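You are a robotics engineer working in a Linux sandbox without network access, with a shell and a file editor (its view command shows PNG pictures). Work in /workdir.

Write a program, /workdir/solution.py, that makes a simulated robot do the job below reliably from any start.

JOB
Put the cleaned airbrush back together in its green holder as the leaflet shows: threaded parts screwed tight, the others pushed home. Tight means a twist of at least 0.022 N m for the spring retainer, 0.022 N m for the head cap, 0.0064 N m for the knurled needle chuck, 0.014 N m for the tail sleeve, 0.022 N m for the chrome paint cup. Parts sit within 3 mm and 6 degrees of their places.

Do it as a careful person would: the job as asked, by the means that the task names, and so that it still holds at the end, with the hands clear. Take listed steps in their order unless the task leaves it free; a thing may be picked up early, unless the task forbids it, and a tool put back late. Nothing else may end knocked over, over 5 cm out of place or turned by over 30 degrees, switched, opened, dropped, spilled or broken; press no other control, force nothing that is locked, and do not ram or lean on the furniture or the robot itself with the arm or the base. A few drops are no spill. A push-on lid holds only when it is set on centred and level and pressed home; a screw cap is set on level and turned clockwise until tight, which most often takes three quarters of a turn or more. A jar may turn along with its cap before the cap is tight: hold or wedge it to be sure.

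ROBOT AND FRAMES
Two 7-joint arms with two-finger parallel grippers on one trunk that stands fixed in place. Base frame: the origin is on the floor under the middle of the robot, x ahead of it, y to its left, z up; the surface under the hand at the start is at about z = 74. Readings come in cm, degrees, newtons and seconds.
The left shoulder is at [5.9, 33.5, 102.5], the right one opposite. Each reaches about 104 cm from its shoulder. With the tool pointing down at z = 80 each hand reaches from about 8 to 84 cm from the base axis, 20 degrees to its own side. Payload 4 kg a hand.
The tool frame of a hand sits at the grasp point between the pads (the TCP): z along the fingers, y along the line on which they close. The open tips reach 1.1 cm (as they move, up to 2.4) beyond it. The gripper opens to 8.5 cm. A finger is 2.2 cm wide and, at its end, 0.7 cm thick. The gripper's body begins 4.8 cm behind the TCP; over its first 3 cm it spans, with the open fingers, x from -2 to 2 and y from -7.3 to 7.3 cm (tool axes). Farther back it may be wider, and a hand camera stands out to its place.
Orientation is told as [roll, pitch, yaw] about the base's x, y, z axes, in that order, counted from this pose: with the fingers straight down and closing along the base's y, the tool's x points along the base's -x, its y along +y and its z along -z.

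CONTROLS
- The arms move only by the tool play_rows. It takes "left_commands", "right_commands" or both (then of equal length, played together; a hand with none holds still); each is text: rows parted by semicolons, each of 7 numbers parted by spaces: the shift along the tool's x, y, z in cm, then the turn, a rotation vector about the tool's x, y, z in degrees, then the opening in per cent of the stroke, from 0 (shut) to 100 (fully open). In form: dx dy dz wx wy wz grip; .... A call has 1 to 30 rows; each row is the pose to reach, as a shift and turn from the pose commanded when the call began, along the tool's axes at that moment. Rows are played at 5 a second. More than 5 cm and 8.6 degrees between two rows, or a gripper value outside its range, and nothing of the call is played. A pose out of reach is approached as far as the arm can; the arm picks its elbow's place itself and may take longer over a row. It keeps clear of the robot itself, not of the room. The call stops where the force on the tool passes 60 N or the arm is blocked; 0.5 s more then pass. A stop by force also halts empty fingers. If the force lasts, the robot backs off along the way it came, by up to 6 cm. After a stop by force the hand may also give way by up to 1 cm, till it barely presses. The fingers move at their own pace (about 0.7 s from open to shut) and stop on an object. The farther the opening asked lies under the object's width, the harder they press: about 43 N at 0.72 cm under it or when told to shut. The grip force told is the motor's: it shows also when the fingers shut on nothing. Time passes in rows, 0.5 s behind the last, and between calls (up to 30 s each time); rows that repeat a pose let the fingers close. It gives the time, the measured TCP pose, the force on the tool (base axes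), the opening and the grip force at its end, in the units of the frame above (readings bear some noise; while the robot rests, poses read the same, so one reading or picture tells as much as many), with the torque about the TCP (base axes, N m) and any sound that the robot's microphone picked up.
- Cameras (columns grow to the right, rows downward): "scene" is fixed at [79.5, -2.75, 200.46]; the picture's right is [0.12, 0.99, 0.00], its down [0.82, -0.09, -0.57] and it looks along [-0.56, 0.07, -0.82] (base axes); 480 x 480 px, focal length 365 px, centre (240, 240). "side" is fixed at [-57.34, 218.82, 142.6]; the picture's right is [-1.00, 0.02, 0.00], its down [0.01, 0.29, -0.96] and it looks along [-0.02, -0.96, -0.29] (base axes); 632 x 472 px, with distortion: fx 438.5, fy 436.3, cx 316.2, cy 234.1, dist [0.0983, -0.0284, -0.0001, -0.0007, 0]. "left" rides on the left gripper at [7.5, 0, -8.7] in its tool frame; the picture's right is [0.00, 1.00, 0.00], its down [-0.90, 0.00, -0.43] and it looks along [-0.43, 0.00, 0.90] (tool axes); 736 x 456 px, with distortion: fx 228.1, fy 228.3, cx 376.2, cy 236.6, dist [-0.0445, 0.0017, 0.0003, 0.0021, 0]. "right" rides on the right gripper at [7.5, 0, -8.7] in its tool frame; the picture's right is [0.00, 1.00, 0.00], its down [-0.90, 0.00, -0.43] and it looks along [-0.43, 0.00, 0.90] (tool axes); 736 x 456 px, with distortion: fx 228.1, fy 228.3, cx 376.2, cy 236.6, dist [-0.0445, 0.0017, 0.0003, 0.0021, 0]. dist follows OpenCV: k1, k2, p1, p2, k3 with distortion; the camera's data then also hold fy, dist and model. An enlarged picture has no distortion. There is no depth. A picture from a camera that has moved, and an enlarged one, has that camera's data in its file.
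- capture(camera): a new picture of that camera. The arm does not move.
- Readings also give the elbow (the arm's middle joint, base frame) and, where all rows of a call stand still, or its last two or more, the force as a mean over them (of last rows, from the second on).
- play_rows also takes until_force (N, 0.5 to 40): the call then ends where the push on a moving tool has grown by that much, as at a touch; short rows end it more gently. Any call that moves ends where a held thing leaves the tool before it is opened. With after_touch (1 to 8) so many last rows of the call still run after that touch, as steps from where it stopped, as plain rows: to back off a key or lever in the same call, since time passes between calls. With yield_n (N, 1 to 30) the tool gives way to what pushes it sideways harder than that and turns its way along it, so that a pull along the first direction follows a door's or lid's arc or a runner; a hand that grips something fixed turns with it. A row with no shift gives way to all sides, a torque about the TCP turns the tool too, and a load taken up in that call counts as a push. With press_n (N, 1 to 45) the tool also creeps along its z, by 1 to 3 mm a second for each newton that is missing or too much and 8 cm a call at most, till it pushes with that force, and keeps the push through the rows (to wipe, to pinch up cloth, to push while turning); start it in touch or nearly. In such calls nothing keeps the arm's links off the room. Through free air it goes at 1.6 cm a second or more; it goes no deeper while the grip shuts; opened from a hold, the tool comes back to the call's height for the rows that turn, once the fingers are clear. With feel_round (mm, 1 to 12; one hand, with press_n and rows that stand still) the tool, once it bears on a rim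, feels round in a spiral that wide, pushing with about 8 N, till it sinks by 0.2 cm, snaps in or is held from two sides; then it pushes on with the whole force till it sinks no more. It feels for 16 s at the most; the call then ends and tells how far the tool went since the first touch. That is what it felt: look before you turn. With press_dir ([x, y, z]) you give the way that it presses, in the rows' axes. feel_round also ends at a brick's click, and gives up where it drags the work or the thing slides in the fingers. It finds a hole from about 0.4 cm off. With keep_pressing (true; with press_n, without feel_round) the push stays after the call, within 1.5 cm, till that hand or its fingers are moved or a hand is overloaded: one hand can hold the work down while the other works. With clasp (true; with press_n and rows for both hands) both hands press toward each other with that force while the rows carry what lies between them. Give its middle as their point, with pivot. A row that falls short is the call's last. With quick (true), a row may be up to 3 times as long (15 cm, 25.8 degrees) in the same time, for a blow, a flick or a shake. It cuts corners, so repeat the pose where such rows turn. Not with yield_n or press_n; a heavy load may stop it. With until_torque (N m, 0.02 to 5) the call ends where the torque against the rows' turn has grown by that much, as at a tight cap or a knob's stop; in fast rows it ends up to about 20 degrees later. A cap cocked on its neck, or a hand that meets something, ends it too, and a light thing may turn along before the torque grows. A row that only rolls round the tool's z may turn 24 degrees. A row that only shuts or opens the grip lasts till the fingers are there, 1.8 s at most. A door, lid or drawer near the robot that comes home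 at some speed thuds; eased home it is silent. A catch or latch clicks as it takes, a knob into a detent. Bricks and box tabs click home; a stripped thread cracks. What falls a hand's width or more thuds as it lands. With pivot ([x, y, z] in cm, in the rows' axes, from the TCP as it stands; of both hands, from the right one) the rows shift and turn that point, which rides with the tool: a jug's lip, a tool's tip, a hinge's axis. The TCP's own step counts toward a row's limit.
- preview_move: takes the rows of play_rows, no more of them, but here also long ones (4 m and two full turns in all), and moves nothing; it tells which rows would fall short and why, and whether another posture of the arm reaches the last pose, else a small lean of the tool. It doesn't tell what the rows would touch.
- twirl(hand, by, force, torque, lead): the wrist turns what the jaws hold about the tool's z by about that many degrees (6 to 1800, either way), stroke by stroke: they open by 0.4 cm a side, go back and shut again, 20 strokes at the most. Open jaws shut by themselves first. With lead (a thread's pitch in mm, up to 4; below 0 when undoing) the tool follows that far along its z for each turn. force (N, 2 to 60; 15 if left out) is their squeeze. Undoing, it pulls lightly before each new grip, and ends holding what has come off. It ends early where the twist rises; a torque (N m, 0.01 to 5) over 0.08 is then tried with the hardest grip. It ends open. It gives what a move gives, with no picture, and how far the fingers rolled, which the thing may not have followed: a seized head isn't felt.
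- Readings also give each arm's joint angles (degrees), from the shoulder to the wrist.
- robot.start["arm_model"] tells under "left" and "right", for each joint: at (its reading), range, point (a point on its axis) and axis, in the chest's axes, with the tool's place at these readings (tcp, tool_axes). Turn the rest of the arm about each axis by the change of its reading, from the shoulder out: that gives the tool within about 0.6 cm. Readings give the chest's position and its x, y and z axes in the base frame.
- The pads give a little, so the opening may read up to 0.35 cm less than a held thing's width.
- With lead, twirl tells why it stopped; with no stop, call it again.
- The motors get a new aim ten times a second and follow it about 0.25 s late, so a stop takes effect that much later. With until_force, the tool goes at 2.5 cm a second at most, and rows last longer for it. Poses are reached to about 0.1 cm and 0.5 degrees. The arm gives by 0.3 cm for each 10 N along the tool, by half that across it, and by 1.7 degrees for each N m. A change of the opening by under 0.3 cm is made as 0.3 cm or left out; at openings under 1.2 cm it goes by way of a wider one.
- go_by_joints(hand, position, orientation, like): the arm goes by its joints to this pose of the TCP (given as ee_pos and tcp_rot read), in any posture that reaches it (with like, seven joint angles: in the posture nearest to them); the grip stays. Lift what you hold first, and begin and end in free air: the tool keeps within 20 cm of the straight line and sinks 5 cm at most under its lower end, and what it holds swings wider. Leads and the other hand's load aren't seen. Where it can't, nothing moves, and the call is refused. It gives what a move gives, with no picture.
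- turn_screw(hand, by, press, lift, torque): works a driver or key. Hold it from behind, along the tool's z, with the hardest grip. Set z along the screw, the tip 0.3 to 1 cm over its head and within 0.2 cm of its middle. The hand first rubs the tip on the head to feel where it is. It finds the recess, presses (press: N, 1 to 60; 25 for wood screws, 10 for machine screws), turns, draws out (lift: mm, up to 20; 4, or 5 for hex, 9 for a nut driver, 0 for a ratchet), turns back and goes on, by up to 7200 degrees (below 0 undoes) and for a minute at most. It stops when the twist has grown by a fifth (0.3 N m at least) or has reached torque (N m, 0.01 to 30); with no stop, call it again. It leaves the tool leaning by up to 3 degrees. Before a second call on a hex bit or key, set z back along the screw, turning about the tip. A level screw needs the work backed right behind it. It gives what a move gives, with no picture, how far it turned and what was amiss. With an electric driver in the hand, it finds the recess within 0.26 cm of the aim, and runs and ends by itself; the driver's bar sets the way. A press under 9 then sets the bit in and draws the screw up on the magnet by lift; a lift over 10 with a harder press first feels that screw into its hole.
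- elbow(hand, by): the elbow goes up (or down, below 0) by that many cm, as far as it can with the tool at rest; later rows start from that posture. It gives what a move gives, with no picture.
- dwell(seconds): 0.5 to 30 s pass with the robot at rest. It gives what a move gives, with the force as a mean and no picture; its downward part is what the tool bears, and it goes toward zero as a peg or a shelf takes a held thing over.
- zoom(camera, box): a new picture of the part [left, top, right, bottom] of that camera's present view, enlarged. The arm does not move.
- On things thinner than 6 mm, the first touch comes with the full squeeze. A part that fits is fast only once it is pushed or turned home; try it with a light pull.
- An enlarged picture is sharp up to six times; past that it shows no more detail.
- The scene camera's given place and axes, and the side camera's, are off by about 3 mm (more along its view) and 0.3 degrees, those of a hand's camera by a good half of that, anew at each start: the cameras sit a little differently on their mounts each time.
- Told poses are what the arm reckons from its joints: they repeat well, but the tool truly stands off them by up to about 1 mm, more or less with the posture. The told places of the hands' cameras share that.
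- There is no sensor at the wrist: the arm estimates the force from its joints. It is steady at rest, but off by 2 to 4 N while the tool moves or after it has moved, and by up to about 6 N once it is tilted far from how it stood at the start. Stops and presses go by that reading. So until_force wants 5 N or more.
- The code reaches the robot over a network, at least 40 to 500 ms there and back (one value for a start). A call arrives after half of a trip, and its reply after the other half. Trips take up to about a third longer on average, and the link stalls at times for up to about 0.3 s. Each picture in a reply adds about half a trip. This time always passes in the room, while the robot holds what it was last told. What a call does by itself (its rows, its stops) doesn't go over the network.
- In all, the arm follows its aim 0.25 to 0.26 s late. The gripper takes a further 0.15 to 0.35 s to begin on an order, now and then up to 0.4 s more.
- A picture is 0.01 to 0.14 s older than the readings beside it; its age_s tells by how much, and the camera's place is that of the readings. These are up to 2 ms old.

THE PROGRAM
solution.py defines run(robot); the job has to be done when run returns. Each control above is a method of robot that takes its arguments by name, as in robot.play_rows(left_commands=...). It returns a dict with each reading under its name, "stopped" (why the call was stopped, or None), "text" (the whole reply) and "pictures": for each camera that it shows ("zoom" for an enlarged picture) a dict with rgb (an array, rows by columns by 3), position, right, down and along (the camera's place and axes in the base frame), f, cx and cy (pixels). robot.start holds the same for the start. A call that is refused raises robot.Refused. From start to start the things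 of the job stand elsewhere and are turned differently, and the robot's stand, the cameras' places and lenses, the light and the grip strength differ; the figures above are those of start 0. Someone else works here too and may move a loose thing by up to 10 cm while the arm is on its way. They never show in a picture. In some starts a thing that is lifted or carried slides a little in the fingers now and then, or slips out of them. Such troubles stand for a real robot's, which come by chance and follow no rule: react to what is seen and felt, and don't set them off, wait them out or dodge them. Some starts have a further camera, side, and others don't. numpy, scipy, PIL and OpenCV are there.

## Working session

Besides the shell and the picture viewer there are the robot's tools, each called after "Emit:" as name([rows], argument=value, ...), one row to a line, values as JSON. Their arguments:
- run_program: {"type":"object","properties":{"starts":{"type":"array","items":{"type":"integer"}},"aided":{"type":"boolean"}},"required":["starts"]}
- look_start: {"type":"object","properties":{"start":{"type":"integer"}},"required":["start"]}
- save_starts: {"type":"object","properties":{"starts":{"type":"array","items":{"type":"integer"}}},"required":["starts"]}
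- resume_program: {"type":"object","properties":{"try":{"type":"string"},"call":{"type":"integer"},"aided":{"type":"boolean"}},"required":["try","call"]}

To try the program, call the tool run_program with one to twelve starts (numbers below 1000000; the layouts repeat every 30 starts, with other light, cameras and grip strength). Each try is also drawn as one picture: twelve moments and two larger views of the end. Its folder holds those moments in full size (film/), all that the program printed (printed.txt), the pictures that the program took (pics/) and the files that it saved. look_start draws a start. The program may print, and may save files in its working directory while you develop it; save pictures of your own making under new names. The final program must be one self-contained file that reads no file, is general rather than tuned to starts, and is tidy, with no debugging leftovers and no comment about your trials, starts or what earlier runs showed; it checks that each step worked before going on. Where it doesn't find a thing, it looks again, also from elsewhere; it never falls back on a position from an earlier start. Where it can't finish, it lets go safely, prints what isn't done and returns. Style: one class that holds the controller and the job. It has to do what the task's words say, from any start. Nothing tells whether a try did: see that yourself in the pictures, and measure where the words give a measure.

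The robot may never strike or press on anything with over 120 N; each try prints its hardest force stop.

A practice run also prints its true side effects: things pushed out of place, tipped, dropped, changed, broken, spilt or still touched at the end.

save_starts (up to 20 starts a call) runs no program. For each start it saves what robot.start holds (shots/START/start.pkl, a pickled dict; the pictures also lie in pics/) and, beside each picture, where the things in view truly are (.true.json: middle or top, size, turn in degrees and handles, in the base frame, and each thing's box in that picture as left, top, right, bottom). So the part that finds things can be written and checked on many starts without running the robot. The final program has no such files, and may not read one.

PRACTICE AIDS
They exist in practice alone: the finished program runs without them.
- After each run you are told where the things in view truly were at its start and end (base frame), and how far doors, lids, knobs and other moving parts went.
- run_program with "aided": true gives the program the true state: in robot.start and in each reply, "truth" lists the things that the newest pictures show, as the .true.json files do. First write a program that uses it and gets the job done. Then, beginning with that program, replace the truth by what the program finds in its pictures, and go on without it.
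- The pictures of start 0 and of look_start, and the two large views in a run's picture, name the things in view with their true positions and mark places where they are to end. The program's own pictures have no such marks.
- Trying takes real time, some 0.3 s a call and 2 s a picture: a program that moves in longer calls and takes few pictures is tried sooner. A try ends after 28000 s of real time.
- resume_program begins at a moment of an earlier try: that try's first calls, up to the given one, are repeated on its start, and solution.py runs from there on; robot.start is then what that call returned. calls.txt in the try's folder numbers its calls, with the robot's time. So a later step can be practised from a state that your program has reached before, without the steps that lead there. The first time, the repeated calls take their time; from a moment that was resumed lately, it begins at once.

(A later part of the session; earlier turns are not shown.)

Emit:
run_program(starts=[33,42,20,21,22,23,24,25,26,27,28,29])

```text
start 33: the program ran to its end; ended at 2426 s after 1018 calls; force stops 0; side effects: none; picture: runs/064_start33/film.png
truly, at the start (base frame, cm): airbrush holder middle [46.3, 8.5, 78.5], turned 168.0 degrees; bare airbrush barrel middle [32.7, 8.2, 75.5], turned 0.0 degrees; return spring middle [46.5, -3.0, 77.0], turned -90.0 degrees; trigger button middle [32.5, -3.0, 77.1], turned -90.0 degrees; needle tube middle [39.5, -3.0, 77.1], turned -90.0 degrees; spring retainer middle [32.5, -10.0, 76.9], turned -90.0 degrees; brass nozzle middle [36.0, 20.0, 77.3], turned -90.0 degrees; head cap middle [44.0, 20.0, 77.2], turned -90.0 degrees; long needle middle [39.5, -16.9, 80.8], turned -90.0 degrees; knurled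 needle chuck middle [39.5, -10.0, 77.1], turned -90.0 degrees; tail sleeve middle [46.5, -10.0, 77.7], turned -90.0 degrees; chrome paint cup middle [29.6, 1.4, 76.0], turned 19.0 degrees; paint cup lid middle [25.8, 16.4, 75.4], turned -92.0 degrees; airbrush board middle [42.0, 8.5, 76.7], turned -90.0 degrees; airbrush leaflet middle [70.4, 7.7, 87.3], turned -90.0 degrees
truly, at the end (base frame, cm): airbrush holder middle [30.2, 17.5, 78.5], turned -95.0 degrees; bare airbrush barrel middle [30.3, 18.0, 80.6], turned 69.0 degrees; return spring middle [30.2, 15.8, 82.0], turned 176.0 degrees; trigger button middle [30.3, 17.5, 83.3], turned -79.0 degrees; needle tube middle [30.1, 14.9, 82.1], turned 176.0 degrees; spring retainer middle [30.0, 14.3, 82.1], turned 176.0 degrees; head cap middle [30.6, 22.6, 82.0], turned 176.0 degrees; long needle middle [30.2, 16.7, 82.1], turned -4.0 degrees; knurled needle chuck middle [29.9, 12.5, 82.1], turned 176.0 degrees; tail sleeve middle [29.8, 11.0, 82.1], turned 176.0 degrees; chrome paint cup middle [30.4, 19.7, 84.6], turned -107.0 degrees; paint cup lid middle [30.4, 19.7, 86.7], turned 98.0 degrees; airbrush board middle [42.0, 8.5, 76.7], turned -90.0 degrees; airbrush leaflet middle [70.4, 7.7, 87.3], turned -90.0 degrees
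The airbrush is together in its holder.

start 42: the program ran to its end; ended at 2240 s after 939 calls; force stops 0; side effects: ab body is still touched; ab needle is still touched; picture: runs/064_start42/film.png
truly, at the start (base frame, cm): airbrush holder middle [55.8, -5.3, 78.5], turned -131.0 degrees; bare airbrush barrel middle [42.7, -6.8, 75.5], turned 0.0 degrees; trigger button middle [42.5, -18.0, 77.1], turned -90.0 degrees; needle tube middle [49.5, -18.0, 77.1], turned -90.0 degrees; spring retainer middle [42.5, -25.0, 76.9], turned -90.0 degrees; head cap middle [54.0, 5.0, 77.2], turned -90.0 degrees; long needle middle [49.5, -31.9, 80.8], turned -90.0 degrees; knurled needle chuck middle [49.5, -25.0, 77.1], turned -90.0 degrees; tail sleeve middle [56.5, -25.0, 77.7], turned -90.0 degrees; chrome paint cup middle [39.3, -17.9, 76.0], turned -36.0 degrees; paint cup lid middle [38.5, 3.2, 75.8], turned 173.0 degrees; airbrush board middle [52.0, -6.5, 76.7], turned -90.0 degrees
truly, at the end (base frame, cm): airbrush holder middle [40.5, 3.3, 78.5], turned -95.0 degrees; bare airbrush barrel middle [40.5, 3.8, 80.6], turned -5.0 degrees; return spring middle [40.4, 1.7, 82.0], turned 177.0 degrees; trigger button middle [40.5, 3.4, 83.3], turned -5.0 degrees; needle tube middle [40.3, 0.7, 82.0], turned 177.0 degrees; spring retainer middle [40.3, 0.1, 82.1], turned 176.0 degrees; long needle middle [39.8, -6.1, 82.2], turned -3.0 degrees; knurled needle chuck middle [49.5, -24.4, 77.1], turned -90.0 degrees; tail sleeve middle [56.5, -24.4, 77.7], turned -90.0 degrees; chrome paint cup middle [57.6, 20.7, 76.1], turned -37.0 degrees; paint cup lid middle [52.3, 25.1, 75.8], turned 172.0 degrees; airbrush board middle [52.1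, -5.9, 76.7], turned -90.0 degrees; airbrush leaflet middle [80.5, -2.8, 87.3], turned -82.0 degrees
Trouble: the needle doesn't go in.
cut off by the practice time limit; not done ['needle', 'chuck', 'tail', 'cup', 'lid']

start 20: the program ran to its end; ended at 2403 s after 1011 calls; force stops 0; side effects: ab lid is still touched; picture: runs/064_start20/film.png
truly, at the start (base frame, cm): airbrush holder middle [47.6, -3.3, 78.5], turned -15.0 degrees; bare airbrush barrel middle [35.4, -6.9, 75.5], turned -2.0 degrees; return spring middle [48.8, -18.6, 77.0], turned -92.0 degrees; trigger button middle [34.8, -18.1, 77.1], turned -92.0 degrees; needle tube middle [41.8, -18.3, 77.1], turned -92.0 degrees; spring retainer middle [34.6, -25.1, 76.9], turned -92.0 degrees; brass nozzle middle [39.0, 4.8, 77.3], turned -92.0 degrees; head cap middle [47.0, 4.5, 77.2], turned -92.0 degrees; long needle middle [41.3, -32.3, 80.8], turned -92.0 degrees; knurled needle chuck middle [41.6, -25.3, 77.1], turned -92.0 degrees; tail sleeve middle [48.6, -25.6, 77.7], turned -92.0 degrees; chrome paint cup middle [50.7, 6.9, 76.0], turned -105.0 degrees; paint cup lid middle [32.5, 1.4, 75.8], turned 78.0 degrees; airbrush board middle [44.7, -6.9, 76.7], turned -92.0 degrees; airbrush leaflet middle [74.5, -3.7, 87.3], turned -87.0 degrees
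truly, at the end (base frame, cm): airbrush holder middle [33.1, 2.4, 78.5], turned -101.0 degrees; bare airbrush barrel middle [33.2, 2.9, 80.6], turned 11.0 degrees; return spring middle [32.8, 0.7, 82.0], turned 169.0 degrees; trigger button middle [33.2, 2.4, 83.3], turned -64.0 degrees; needle tube middle [32.7, -0.2, 82.1], turned 169.0 degrees; spring retainer middle [32.5, -0.8, 82.1], turned 169.0 degrees; head cap middle [34.1, 7.4, 82.0], turned 170.0 degrees; long needle middle [33.1, 1.9, 82.0], turned -11.0 degrees; knurled needle chuck middle [32.2, -2.3, 82.1], turned 169.0 degrees; tail sleeve middle [31.9, -4.0, 82.1], turned 169.0 degrees; chrome paint cup middle [33.6, 4.5, 84.5], turned -100.0 degrees; paint cup lid middle [33.6, 4.5, 86.8], turned -6.0 degrees; airbrush board middle [44.7, -6.9, 76.7], turned -92.0 degrees; airbrush leaflet middle [74.5, -3.7, 87.3], turned -87.0 degrees
cut off by the practice time limit; not done ['lid']

start 21: the program ran to its end; ended at 3577 s after 1721 calls; force stops 0; side effects: none; picture: runs/064_start21/film.png
truly, at the start (base frame, cm): airbrush holder middle [52.8, 0.0, 78.5], turned -178.0 degrees; bare airbrush barrel middle [42.0, 3.2, 75.5], turned -1.0 degrees; return spring middle [55.5, -8.3, 77.0], turned -91.0 degrees; trigger button middle [41.5, -8.0, 77.1], turned -91.0 degrees; needle tube middle [48.5, -8.2, 77.1], turned -91.0 degrees; spring retainer middle [41.4, -15.0, 76.9], turned -91.0 degrees; brass nozzle middle [45.5, 14.9, 77.3], turned -91.0 degrees; head cap middle [53.5, 14.7, 77.2], turned -91.0 degrees; long needle middle [48.2, -22.1, 80.8], turned -91.0 degrees; knurled needle chuck middle [48.4, -15.2, 77.1], turned -91.0 degrees; tail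 sleeve middle [55.4, -15.3, 77.7], turned -91.0 degrees; chrome paint cup middle [55.1, 27.4, 76.0], turned 122.0 degrees; paint cup lid middle [62.3, 20.6, 75.8], turned -111.0 degrees; airbrush board middle [51.3, 3.3, 76.7], turned -91.0 degrees; airbrush leaflet middle [79.0, -4.2, 87.3], turned -96.0 degrees
truly, at the end (base frame, cm): airbrush holder middle [39.6, 12.4, 78.5], turned -95.0 degrees; bare airbrush barrel middle [39.7, 12.9, 80.6], turned -155.0 degrees; trigger button middle [39.6, 12.4, 83.3], turned -79.0 degrees; needle tube middle [39.4, 9.8, 82.1], turned 175.0 degrees; spring retainer middle [39.4, 9.2, 82.1], turned 175.0 degrees; brass nozzle middle [40.6, 17.5, 81.3], turned 1.0 degrees; head cap middle [53.5, 14.7, 77.2], turned -91.0 degrees; long needle middle [48.2, -22.1, 80.8], turned -91.0 degrees; knurled needle chuck middle [48.4, -15.2, 77.1], turned -91.0 degrees; tail sleeve middle [55.4, -15.3, 77.7], turned -91.0 degrees; chrome paint cup middle [55.1, 27.4, 76.1], turned 122.0 degrees; paint cup lid middle [62.3, 20.6, 75.8], turned -111.0 degrees; airbrush board middle [51.3, 3.3, 76.7], turned -91.0 degrees; airbrush leaflet middle [79.0, -4.2, 87.3], turned -96.0 degrees; orange t-shirt middle [77.3, -50.2, 77.6], its own corners (two of the hem, then the upper outer ends) [[77.8, -58.1, 74.5], [76.9, -50.9, 74.5], [87.1, -45.2, 74.5], [69.6, -55.7, 74.5]], the middle of its top edge [79.6, -41.8, 74.9], 21% lying open; shirt basket middle [78.2, -50.5, 77.5], turned 0.0 degrees
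Trouble: the nozzle isn't on the barrel.
Trouble: not to be found: nozzle.
Trouble: not to be found: nozzle.
Trouble: not to be found: nozzle.
Trouble: not to be found: nozzle.
Trouble: not to be found: nozzle.
Trouble: not to be found: nozzle.
Trouble: not to be found: nozzle.
Trouble: the nozzle is not where it was.
Trouble: the fingers meet 0.00 cm on the nozzle, not 0.74.
Trouble: the fingers meet 0.00 cm on the nozzle, not 0.74.
Trouble: the nozzle is not where it was.
Not fitted: nozzle, cap, needle, chuck, tail, cup, lid.

start 22: the program ran to its end; ended at 2943 s after 1349 calls; force stops 0; side effects: ab lid is still touched; picture: runs/064_start22/film.png
truly, at the start (base frame, cm): airbrush holder middle [60.6, -13.2, 78.5], turned -5.0 degrees; bare airbrush barrel middle [47.0, -12.1, 75.5], turned 0.0 degrees; return spring middle [60.8, -23.3, 77.0], turned -90.0 degrees; trigger button middle [46.8, -23.3, 77.1], turned -90.0 degrees; needle tube middle [53.8, -23.3, 77.1], turned -90.0 degrees; spring retainer middle [46.8, -30.3, 76.9], turned -90.0 degrees; brass nozzle middle [50.3, -0.3, 77.3], turned -90.0 degrees; head cap middle [58.3, -0.3, 77.2], turned -90.0 degrees; long needle middle [53.7, -37.2, 80.8], turned -90.0 degrees; knurled needle chuck middle [53.8, -30.3, 77.1], turned -90.0 degrees; tail sleeve middle [60.8, -30.3, 77.7], turned -90.0 degrees; chrome paint cup middle [48.4, 10.0, 76.0], turned -72.0 degrees; paint cup lid middle [60.7, 11.6, 75.8], turned -26.0 degrees; airbrush board middle [56.3, -11.8, 76.7], turned -90.0 degrees
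truly, at the end (base frame, cm): airbrush holder middle [44.6, -2.8, 78.5], turned -94.0 degrees; bare airbrush barrel middle [44.7, -2.3, 80.6], turned -161.0 degrees; return spring middle [44.6, -4.4, 82.0], turned -2.0 degrees; trigger button middle [44.6, -2.7, 83.3], turned 102.0 degrees; needle tube middle [44.5, -5.4, 82.1], turned 177.0 degrees; spring retainer middle [44.5, -6.0, 82.1], turned 177.0 degrees; long needle middle [44.6, -3.5, 82.1], turned -3.0 degrees; knurled needle chuck middle [44.4, -7.6, 82.1], turned 177.0 degrees; tail sleeve middle [44.3, -9.3, 82.1], turned 177.0 degrees; chrome paint cup middle [44.7, -0.6, 84.6], turned -82.0 degrees; paint cup lid middle [44.7, -0.6, 89.2], turned -97.0 degrees; airbrush board middle [56.3, -11.8, 76.7], turned -90.0 degrees; airbrush leaflet middle [85.8, -11.1, 87.3], turned -102.0 degrees
Trouble: the spring has left the fingers.
Trouble: the spring has left the fingers.
Trouble: the spring had to be moved first.
Trouble: the spring had to be moved first.
Trouble: the spring had to be moved first.
Trouble: the spring had to be moved first.
Trouble: the spring had to be moved first.
cut off by the practice time limit; not done ['lid']

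start 23: the program ran to its end; ended at 2245 s after 850 calls; force stops 0; side effects: ab cup is still touched; picture: runs/064_start23/film.png
truly, at the start (base frame, cm): airbrush holder middle [52.0, -2.5, 78.5], turned 132.0 degrees; bare airbrush barrel middle [36.6, -1.0, 75.5], turned 0.0 degrees; return spring middle [50.3, -12.3, 77.0], turned -90.0 degrees; trigger button middle [36.3, -12.2, 77.1], turned -90.0 degrees; needle tube middle [43.3, -12.3, 77.1], turned -90.0 degrees; spring retainer middle [36.3, -19.2, 76.9], turned -90.0 degrees; brass nozzle middle [39.9, 10.7, 77.3], turned -90.0 degrees; head cap middle [47.9, 10.7, 77.2], turned -90.0 degrees; long needle middle [43.2, -26.2, 80.8], turned -90.0 degrees; knurled needle chuck middle [43.3, -19.3, 77.1], turned -90.0 degrees; tail sleeve middle [50.3, -19.3, 77.7], turned -90.0 degrees; chrome paint cup middle [32.8, 19.8, 76.0], turned 61.0 degrees; paint cup lid middle [55.5, 19.2, 75.8], turned 130.0 degrees; airbrush board middle [45.8, -0.8, 76.7], turned -90.0 degrees; orange t-shirt middle [72.3, -55.2, 77.6], its own corners (two of the hem, then the upper outer ends) [[72.8, -63.1, 74.5], [71.9, -55.9, 74.5], [82.1, -50.2, 74.5], [64.6, -60.7, 74.5]], the middle of its top edge [74.6, -46.8, 74.9], 21% lying open; airbrush leaflet middle [73.9, 3.2, 87.3], turned -86.0 degrees
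truly, at the end (base frame, cm): airbrush holder middle [34.1, 8.2, 78.5], turned -94.0 degrees; bare airbrush barrel middle [34.1, 8.6, 80.6], turned -154.0 degrees; return spring middle [34.0, 6.5, 82.0], turned 176.0 degrees; trigger button middle [34.1, 8.2, 83.3], turned -48.0 degrees; needle tube middle [33.9, 5.5, 82.1], turned 176.0 degrees; spring retainer middle [33.9, 5.0, 82.1], turned 176.0 degrees; head cap middle [34.4, 13.5, 82.1], turned 176.0 degrees; long needle middle [34.1, 7.4, 82.0], turned -4.0 degrees; knurled needle chuck middle [33.8, 3.3, 82.1], turned 176.0 degrees; tail sleeve middle [33.7, 1.7, 82.1], turned 176.0 degrees; chrome paint cup middle [50.8, -2.5, 89.9], turned -172.0 degrees; paint cup lid middle [55.5, 19.2, 75.8], turned 130.0 degrees; airbrush board middle [45.8, -0.8, 76.7], turned -90.0 degrees; airbrush leaflet middle [73.9, 3.2, 87.3], turned -86.0 degrees
cut off by the practice time limit; not done ['cup', 'lid']

start 24: the program ran to its end; ended at 2486 s after 1062 calls; force stops 1, the hardest at 60 N; side effects: none; picture: runs/064_start24/film.png
truly, at the start (base frame, cm): airbrush holder middle [53.0, 8.5, 78.5], turned -90.0 degrees; bare airbrush barrel middle [42.7, 8.2, 75.5], turned 0.0 degrees; return spring middle [56.5, -3.0, 77.0], turned -90.0 degrees; trigger button middle [42.5, -3.0, 77.1], turned -90.0 degrees; needle tube middle [49.5, -3.0, 77.1], turned -90.0 degrees; spring retainer middle [42.5, -10.0, 76.9], turned -90.0 degrees; brass nozzle middle [46.0, 20.0, 77.3], turned -90.0 degrees; head cap middle [54.0, 20.0, 77.2], turned -90.0 degrees; long needle middle [49.5, -16.9, 80.8], turned -90.0 degrees; knurled needle chuck middle [49.5, -10.0, 77.1],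 turned -90.0 degrees; tail sleeve middle [56.5, -10.0, 77.7], turned -90.0 degrees; chrome paint cup middle [41.7, 24.6, 76.0], turned -43.0 degrees; paint cup lid middle [63.7, 5.4, 75.8], turned 69.0 degrees; airbrush board middle [52.0, 8.5, 76.7], turned -90.0 degrees; airbrush leaflet middle [79.1, 11.6, 87.3], turned -91.0 degrees
truly, at the end (base frame, cm): airbrush holder middle [39.8, 17.4, 78.5], turned -98.0 degrees; bare airbrush barrel middle [40.0, 17.9, 80.6], turned 46.0 degrees; trigger button middle [39.9, 17.5, 83.3], turned -83.0 degrees; needle tube middle [39.5, 14.8, 82.1], turned 172.0 degrees; spring retainer middle [39.4, 14.3, 82.1], turned 172.0 degrees; head cap middle [40.6, 22.5, 82.0], turned 172.0 degrees; long needle middle [39.8, 16.9, 82.0], turned -8.0 degrees; knurled needle chuck middle [39.2, 12.7, 82.1], turned 172.0 degrees; tail sleeve middle [39.0, 11.0, 82.1], turned 172.0 degrees; chrome paint cup middle [40.2, 19.6, 84.6], turned -107.0 degrees; paint cup lid middle [43.8, 35.2, 75.8], turned 84.0 degrees; airbrush board middle [52.0, 8.6, 76.7], turned -90.0 degrees; airbrush leaflet middle [79.1, 11.6, 87.3], turned -91.0 degrees; orange t-shirt middle [77.3, -45.2, 77.6], its own corners (two of the hem, then the upper outer ends) [[77.8, -53.1, 74.5], [76.9, -45.9, 74.5], [87.1, -40.2, 74.5], [69.6, -50.7, 74.5]], the middle of its top edge [79.6, -36.8, 74.9], 21% lying open; shirt basket middle [78.2, -45.5, 77.5], turned 0.0 degrees
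Trouble: stopped in row 2 (left hand): the force on the tool passed its limit at 60 N (the readings are from after the stop); the commanded pose is now the measured one.
Trouble: the barrel is not where it was.
Trouble: the lid is not where it was.
cut off by the practice time limit; not done ['lid']

start 25: the program ran to its end; ended at 4464 s after 1930 calls; force stops 0; side effects: none; picture: runs/064_start25/film.png
truly, at the start (base frame, cm): airbrush holder middle [49.1, 2.9, 78.5], turned 41.0 degrees; bare airbrush barrel middle [32.7, 3.2, 75.5], turned 0.0 degrees; return spring middle [46.5, -8.0, 77.0], turned -90.0 degrees; trigger button middle [32.5, -8.0, 77.1], turned -90.0 degrees; needle tube middle [39.5, -8.0, 77.1], turned -90.0 degrees; spring retainer middle [32.5, -15.0, 76.9], turned -90.0 degrees; brass nozzle middle [36.0, 15.0, 77.3], turned -90.0 degrees; head cap middle [44.0, 15.0, 77.2], turned -90.0 degrees; long needle middle [39.4, -21.9, 80.8], turned -90.0 degrees; knurled needle chuck middle [39.5, -15.0, 77.1], turned -90.0 degrees; tail sleeve middle [46.5, -15.0, 77.7], turned -90.0 degrees; chrome paint cup middle [30.4, 24.5, 76.0], turned -89.0 degrees; paint cup lid middle [36.3, -5.2, 75.8], turned 84.0 degrees; airbrush board middle [42.0, 3.5, 76.7], turned -90.0 degrees; airbrush leaflet middle [69.6, 8.7, 87.3], turned -85.0 degrees
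truly, at the end (base frame, cm): airbrush holder middle [30.4, 12.3, 78.5], turned -94.0 degrees; bare airbrush barrel middle [30.4, 12.8, 80.6], turned -157.0 degrees; return spring middle [30.3, 10.6, 82.0], turned 176.0 degrees; trigger button middle [30.4, 12.3, 83.3], turned -50.0 degrees; needle tube middle [30.2, 9.7, 82.1], turned 176.0 degrees; spring retainer middle [30.2, 9.1, 82.1], turned 176.0 degrees; brass nozzle middle [31.4, 17.4, 81.3], turned -2.0 degrees; head cap middle [44.0, 15.0, 77.2], turned -90.0 degrees; long needle middle [39.5, -21.9, 80.8], turned -90.0 degrees; knurled needle chuck middle [39.5, -15.0, 77.1], turned -90.0 degrees; tail sleeve middle [46.5, -15.0, 77.7], turned -90.0 degrees; chrome paint cup middle [47.0, 30.4, 76.1], turned -91.0 degrees; paint cup lid middle [52.0, 27.5, 75.8], turned 85.0 degrees; airbrush board middle [42.0, 3.5, 76.7], turned -90.0 degrees; orange t-shirt middle [67.3, -50.2, 77.6], its own corners (two of the hem, then the upper outer ends) [[67.7, -58.1, 74.5], [66.9, -50.9, 74.5], [77.1, -45.3, 74.5], [59.6, -55.7, 74.5]], the middle of its top edge [69.5, -41.8, 74.9], 21% lying open; airbrush leaflet middle [69.6, 8.7, 87.3], turned -85.0 degrees
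Trouble: the fingers meet 0.00 cm on the lid, not 1.20.
Trouble: the nozzle isn't on the barrel.
Trouble: not to be found: nozzle.
Trouble: not to be found: nozzle.
Trouble: not to be found: nozzle.
Trouble: not to be found: nozzle.
Trouble: not to be found: nozzle.
Trouble: not to be found: nozzle.
Trouble: not to be found: nozzle.
Trouble: not to be found: nozzle.
Trouble: not to be found: nozzle.
Trouble: not to be found: nozzle.
Trouble: not to be found: nozzle.
Not fitted: nozzle, cap, needle, chuck, tail, cup, lid.

start 26: the program ran to its end; ended at 2569 s after 1083 calls; force stops 0; side effects: ab body is still touched; picture: runs/064_start26/film.png
truly, at the start (base frame, cm): airbrush holder middle [44.1, 2.9, 78.5], turned -110.0 degrees; bare airbrush barrel middle [30.9, 2.6, 75.5], turned 1.0 degrees; return spring middle [44.9, -8.3, 77.0], turned -89.0 degrees; trigger button middle [30.9, -8.6, 77.1], turned -89.0 degrees; needle tube middle [37.9, -8.5, 77.1], turned -89.0 degrees; spring retainer middle [31.0, -15.6, 76.9], turned -89.0 degrees; brass nozzle middle [34.0, 14.5, 77.3], turned -89.0 degrees; head cap middle [42.0, 14.6, 77.2], turned -89.0 degrees; long needle middle [38.1, -22.4, 80.8], turned -89.0 degrees; knurled needle chuck middle [38.0, -15.5, 77.1], turned -89.0 degrees; tail sleeve middle [45.0, -15.3, 77.7], turned -89.0 degrees; chrome paint cup middle [49.6, 26.6, 76.0], turned -176.0 degrees; paint cup lid middle [31.8, -4.1, 75.8], turned 61.0 degrees; airbrush board middle [40.2, 3.1, 76.7], turned -89.0 degrees; airbrush leaflet middle [69.2, -4.2, 87.3], turned -90.0 degrees; orange t-shirt middle [67.3, -50.2, 77.6], its own corners (two of the hem, then the upper outer ends) [[67.8, -58.1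, 74.5], [66.9, -50.9, 74.5], [77.1, -45.2, 74.5], [59.6, -55.7, 74.5]], the middle of its top edge [69.6, -41.8, 74.9], 21% lying open
truly, at the end (base frame, cm): airbrush holder middle [28.2, 11.3, 78.5], turned -93.0 degrees; bare airbrush barrel middle [28.2, 11.7, 80.6], turned 54.0 degrees; return spring middle [28.1, 9.6, 82.0], turned 177.0 degrees; trigger button middle [28.2, 11.3, 83.3], turned -77.0 degrees; needle tube middle [28.0, 8.6, 82.1], turned 177.0 degrees; spring retainer middle [28.0, 8.0, 82.1], turned 177.0 degrees; head cap middle [28.5, 16.4, 82.0], turned 177.0 degrees; long needle middle [28.1, 10.7, 82.0], turned -3.0 degrees; knurled needle chuck middle [27.9, 6.4, 82.1], turned 177.0 degrees; tail sleeve middle [45.0, -15.4, 77.7], turned -89.0 degrees; chrome paint cup middle [49.6, 26.6, 76.1], turned -178.0 degrees; paint cup lid middle [39.5, 34.1, 75.8], turned 62.0 degrees; airbrush board middle [40.2, 3.0, 76.7], turned -89.0 degrees; airbrush leaflet middle [69.2, -4.2, 87.3], turned -90.0 degrees
Trouble: the nozzle has left the fingers.
Trouble: the nozzle had to be moved first.
Trouble: the nozzle isn't on the barrel.
Trouble: a camera doesn't show the airbrush clearly.
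cut off by the practice time limit; not done ['tail', 'cup', 'lid']

start 27: the program ran to its end; ended at 2584 s after 1302 calls; force stops 0; side effects: none; picture: runs/064_start27/film.png
truly, at the start (base frame, cm): airbrush holder middle [55.9, -1.8, 78.5], turned 6.0 degrees; bare airbrush barrel middle [40.6, -6.2, 75.5], turned -2.0 degrees; return spring middle [54.0, -17.9, 77.0], turned -92.0 degrees; trigger button middle [40.0, -17.4, 77.1], turned -92.0 degrees; needle tube middle [47.0, -17.6, 77.1], turned -92.0 degrees; spring retainer middle [39.7, -24.4, 76.9], turned -92.0 degrees; brass nozzle middle [44.3, 5.5, 77.3], turned -92.0 degrees; head cap middle [52.3, 5.2, 77.2], turned -92.0 degrees; long needle middle [46.4, -31.6, 80.8], turned -92.0 degrees; knurled needle chuck middle [46.7, -24.6, 77.1], turned -92.0 degrees; tail sleeve middle [53.7, -24.9, 77.7], turned -92.0 degrees; chrome paint cup middle [37.3, 12.1, 76.0], turned 85.0 degrees; paint cup lid middle [55.6, 18.5, 75.8], turned -45.0 degrees; airbrush board middle [49.9, -6.2, 76.7], turned -92.0 degrees; airbrush leaflet middle [79.0, -14.7, 87.3], turned -97.0 degrees
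truly, at the end (base frame, cm): airbrush holder middle [38.2, 3.2, 78.5], turned -96.0 degrees; bare airbrush barrel middle [38.3, 3.6, 80.6], turned 138.0 degrees; return spring middle [38.1, 1.5, 82.0], turned 175.0 degrees; trigger button middle [38.2, 3.2, 83.3], turned -14.0 degrees; needle tube middle [38.0, 0.5, 82.1], turned 175.0 degrees; spring retainer middle [37.9, 0.0, 82.1], turned 175.0 degrees; brass nozzle middle [38.5, 7.4, 76.8], turned -68.0 degrees; head cap middle [52.1, 5.4, 77.2], turned -92.0 degrees; long needle middle [46.4, -31.4, 80.8], turned -92.0 degrees; knurled needle chuck middle [46.7, -24.5, 77.1], turned -92.0 degrees; tail sleeve middle [53.7, -24.7, 77.7], turned -92.0 degrees; chrome paint cup middle [50.8, 25.1, 76.1], turned 89.0 degrees; paint cup lid middle [55.4, 18.7, 75.8], turned -45.0 degrees; airbrush board middle [49.8, -6.1, 76.7], turned -92.0 degrees; airbrush leaflet middle [79.0, -14.7, 87.3], turned -97.0 degrees
Trouble: the barrel doesn't go into the holder.
Trouble: the nozzle isn't on the barrel.
Trouble: the nozzle had to be moved first.
Trouble: the nozzle isn't on the barrel.
Trouble: not to be found: nozzle.
Trouble: the left hand can't reach its aim.
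Trouble: no hand can move the nozzle.
Trouble: the nozzle is not where it was.
Trouble: the nozzle has left the fingers.
Trouble: no hand can move the nozzle.
Trouble: the nozzle is not where it was.
Trouble: the fingers meet something at the nozzle.
Trouble: no hand can move the nozzle.
Not fitted: nozzle, cap, needle, chuck, tail, cup, lid.

start 28: the program ran to its end; ended at 2236 s after 939 calls; force stops 0; side effects: ab lid is still touched; picture: runs/064_start28/film.png
truly, at the start (base frame, cm): airbrush holder middle [51.0, -2.1, 78.5], turned 18.0 degrees; bare airbrush barrel middle [35.6, -0.9, 75.5], turned 1.0 degrees; return spring middle [49.6, -11.9, 77.0], turned -89.0 degrees; trigger button middle [35.6, -12.1, 77.1], turned -89.0 degrees; needle tube middle [42.6, -12.0, 77.1], turned -89.0 degrees; spring retainer middle [35.7, -19.1, 76.9], turned -89.0 degrees; brass nozzle middle [38.6, 10.9, 77.3], turned -89.0 degrees; head cap middle [46.6, 11.1, 77.2], turned -89.0 degrees; long needle middle [42.8, -25.9, 80.8], turned -89.0 degrees; knurled needle chuck middle [42.7, -19.0, 77.1], turned -89.0 degrees; tail sleeve middle [49.7, -18.8, 77.7], turned -89.0 degrees; chrome paint cup middle [47.9, 23.1, 76.0], turned -11.0 degrees; paint cup lid middle [55.1, 17.3, 75.8], turned 137.0 degrees; airbrush board middle [44.9, -0.4, 76.7], turned -89.0 degrees; airbrush leaflet middle [76.2, -3.8, 87.3], turned -82.0 degrees
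truly, at the end (base frame, cm): airbrush holder middle [33.0, 8.3, 78.5], turned -93.0 degrees; bare airbrush barrel middle [33.0, 8.7, 80.6], turned -159.0 degrees; return spring middle [32.9, 6.6, 82.0], turned 178.0 degrees; trigger button middle [33.0, 8.3, 83.3], turned -85.0 degrees; needle tube middle [32.9, 5.6, 82.1], turned 178.0 degrees; spring retainer middle [32.9, 5.1, 82.1], turned 178.0 degrees; head cap middle [33.2, 13.4, 82.1], turned 178.0 degrees; long needle middle [33.0, 7.7, 82.0], turned -2.0 degrees; knurled needle chuck middle [32.8, 3.4, 82.1], turned 178.0 degrees; tail sleeve middle [32.7, 1.8, 82.1], turned 178.0 degrees; chrome paint cup middle [33.1, 10.4, 84.6], turned -108.0 degrees; paint cup lid middle [55.1, 17.3, 91.5], turned 137.0 degrees; airbrush board middle [44.9, -0.5, 76.7], turned -89.0 degrees; airbrush leaflet middle [76.2, -3.8, 87.3], turned -82.0 degrees
cut off by the practice time limit; not done ['lid']

start 29: the program ran to its end; ended at 2469 s after 1040 calls; force stops 0; side effects: none; picture: runs/064_start29/film.png
truly, at the start (base frame, cm): airbrush holder middle [51.2, 3.2, 78.5], turned -20.0 degrees; bare airbrush barrel middle [35.9, -0.3, 75.5], turned -2.0 degrees; return spring middle [49.2, -12.0, 77.0], turned -92.0 degrees; trigger button middle [35.2, -11.5, 77.1], turned -92.0 degrees; needle tube middle [42.2, -11.7, 77.1], turned -92.0 degrees; spring retainer middle [35.0, -18.5, 76.9], turned -92.0 degrees; head cap middle [47.6, 11.1, 77.2], turned -92.0 degrees; long needle middle [41.7, -25.7, 80.8], turned -92.0 degrees; knurled needle chuck middle [42.0, -18.7, 77.1], turned -92.0 degrees; tail sleeve middle [49.0, -19.0, 77.7], turned -92.0 degrees;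 chrome paint cup middle [36.4, 20.4, 76.0], turned 109.0 degrees; paint cup lid middle [48.8, 21.8, 75.8], turned -111.0 degrees; airbrush board middle [45.1, -0.3, 76.7], turned -92.0 degrees; airbrush leaflet middle [73.5, -11.7, 87.3], turned -86.0 degrees
truly, at the end (base frame, cm): airbrush holder middle [33.8, 9.1, 78.5], turned -96.0 degrees; bare airbrush barrel middle [33.9, 9.5, 80.6], turned 65.0 degrees; return spring middle [33.7, 7.4, 82.0], turned 173.0 degrees; trigger button middle [33.9, 9.1, 83.3], turned -52.0 degrees; needle tube middle [33.6, 6.4, 82.1], turned 173.0 degrees; spring retainer middle [33.5, 5.9, 82.1], turned 173.0 degrees; head cap middle [34.5, 14.2, 82.0], turned 174.0 degrees; long needle middle [33.8, 8.5, 82.0], turned -7.0 degrees; knurled needle chuck middle [33.3, 4.3, 82.1], turned 173.0 degrees; tail sleeve middle [33.1, 2.6, 82.1], turned 173.0 degrees; chrome paint cup middle [34.1, 11.2, 84.6], turned -112.0 degrees; paint cup lid middle [34.1, 11.2, 86.7], turned 95.0 degrees; airbrush board middle [45.2, -0.4, 76.7], turned -92.0 degrees; airbrush leaflet middle [73.5, -11.7, 87.3], turned -86.0 degrees
The airbrush is together in its holder.
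```

```bash
cd /workdir; cp final_candidate.py solution.py; python3 -m py_compile solution.py; grep -h "== state end" runs/064_*/log.txt | cut -c1-60
```

```text
#1011 == state end real 7201 cpu 165 sim 2403 [11.29, 14.59,
#1721 == state end real 5053 cpu 503 sim 3577 [16.89, 12.5, 
#1349 == state end real 7179 cpu 283 sim 2942 [15.3, 4.81, 1
#850 == state end real 7181 cpu 133 sim 2244 [15.31, -1.79, 
#1062 == state end real 7199 cpu 194 sim 2486 [21.1, 18.9, 1
#1930 == state end real 5781 cpu 609 sim 4464 [5.51, 19.01, 
#1083 == state end real 7184 cpu 176 sim 2568 [7.69, 11.71, 
#1302 == state end real 4592 cpu 327 sim 2584 [22.48, 21.2, 
#939 == state end real 7216 cpu 147 sim 2236 [25.28, 13.0, 1
#1040 == state end real 7144 cpu 163 sim 2468 [7.81, 17.3, 1
#1018 == state end real 7135 cpu 169 sim 2426 [25.59, 63.79,
#939 == state end real 7229 cpu 141 sim 2239 [15.92, 7.12, 1
```

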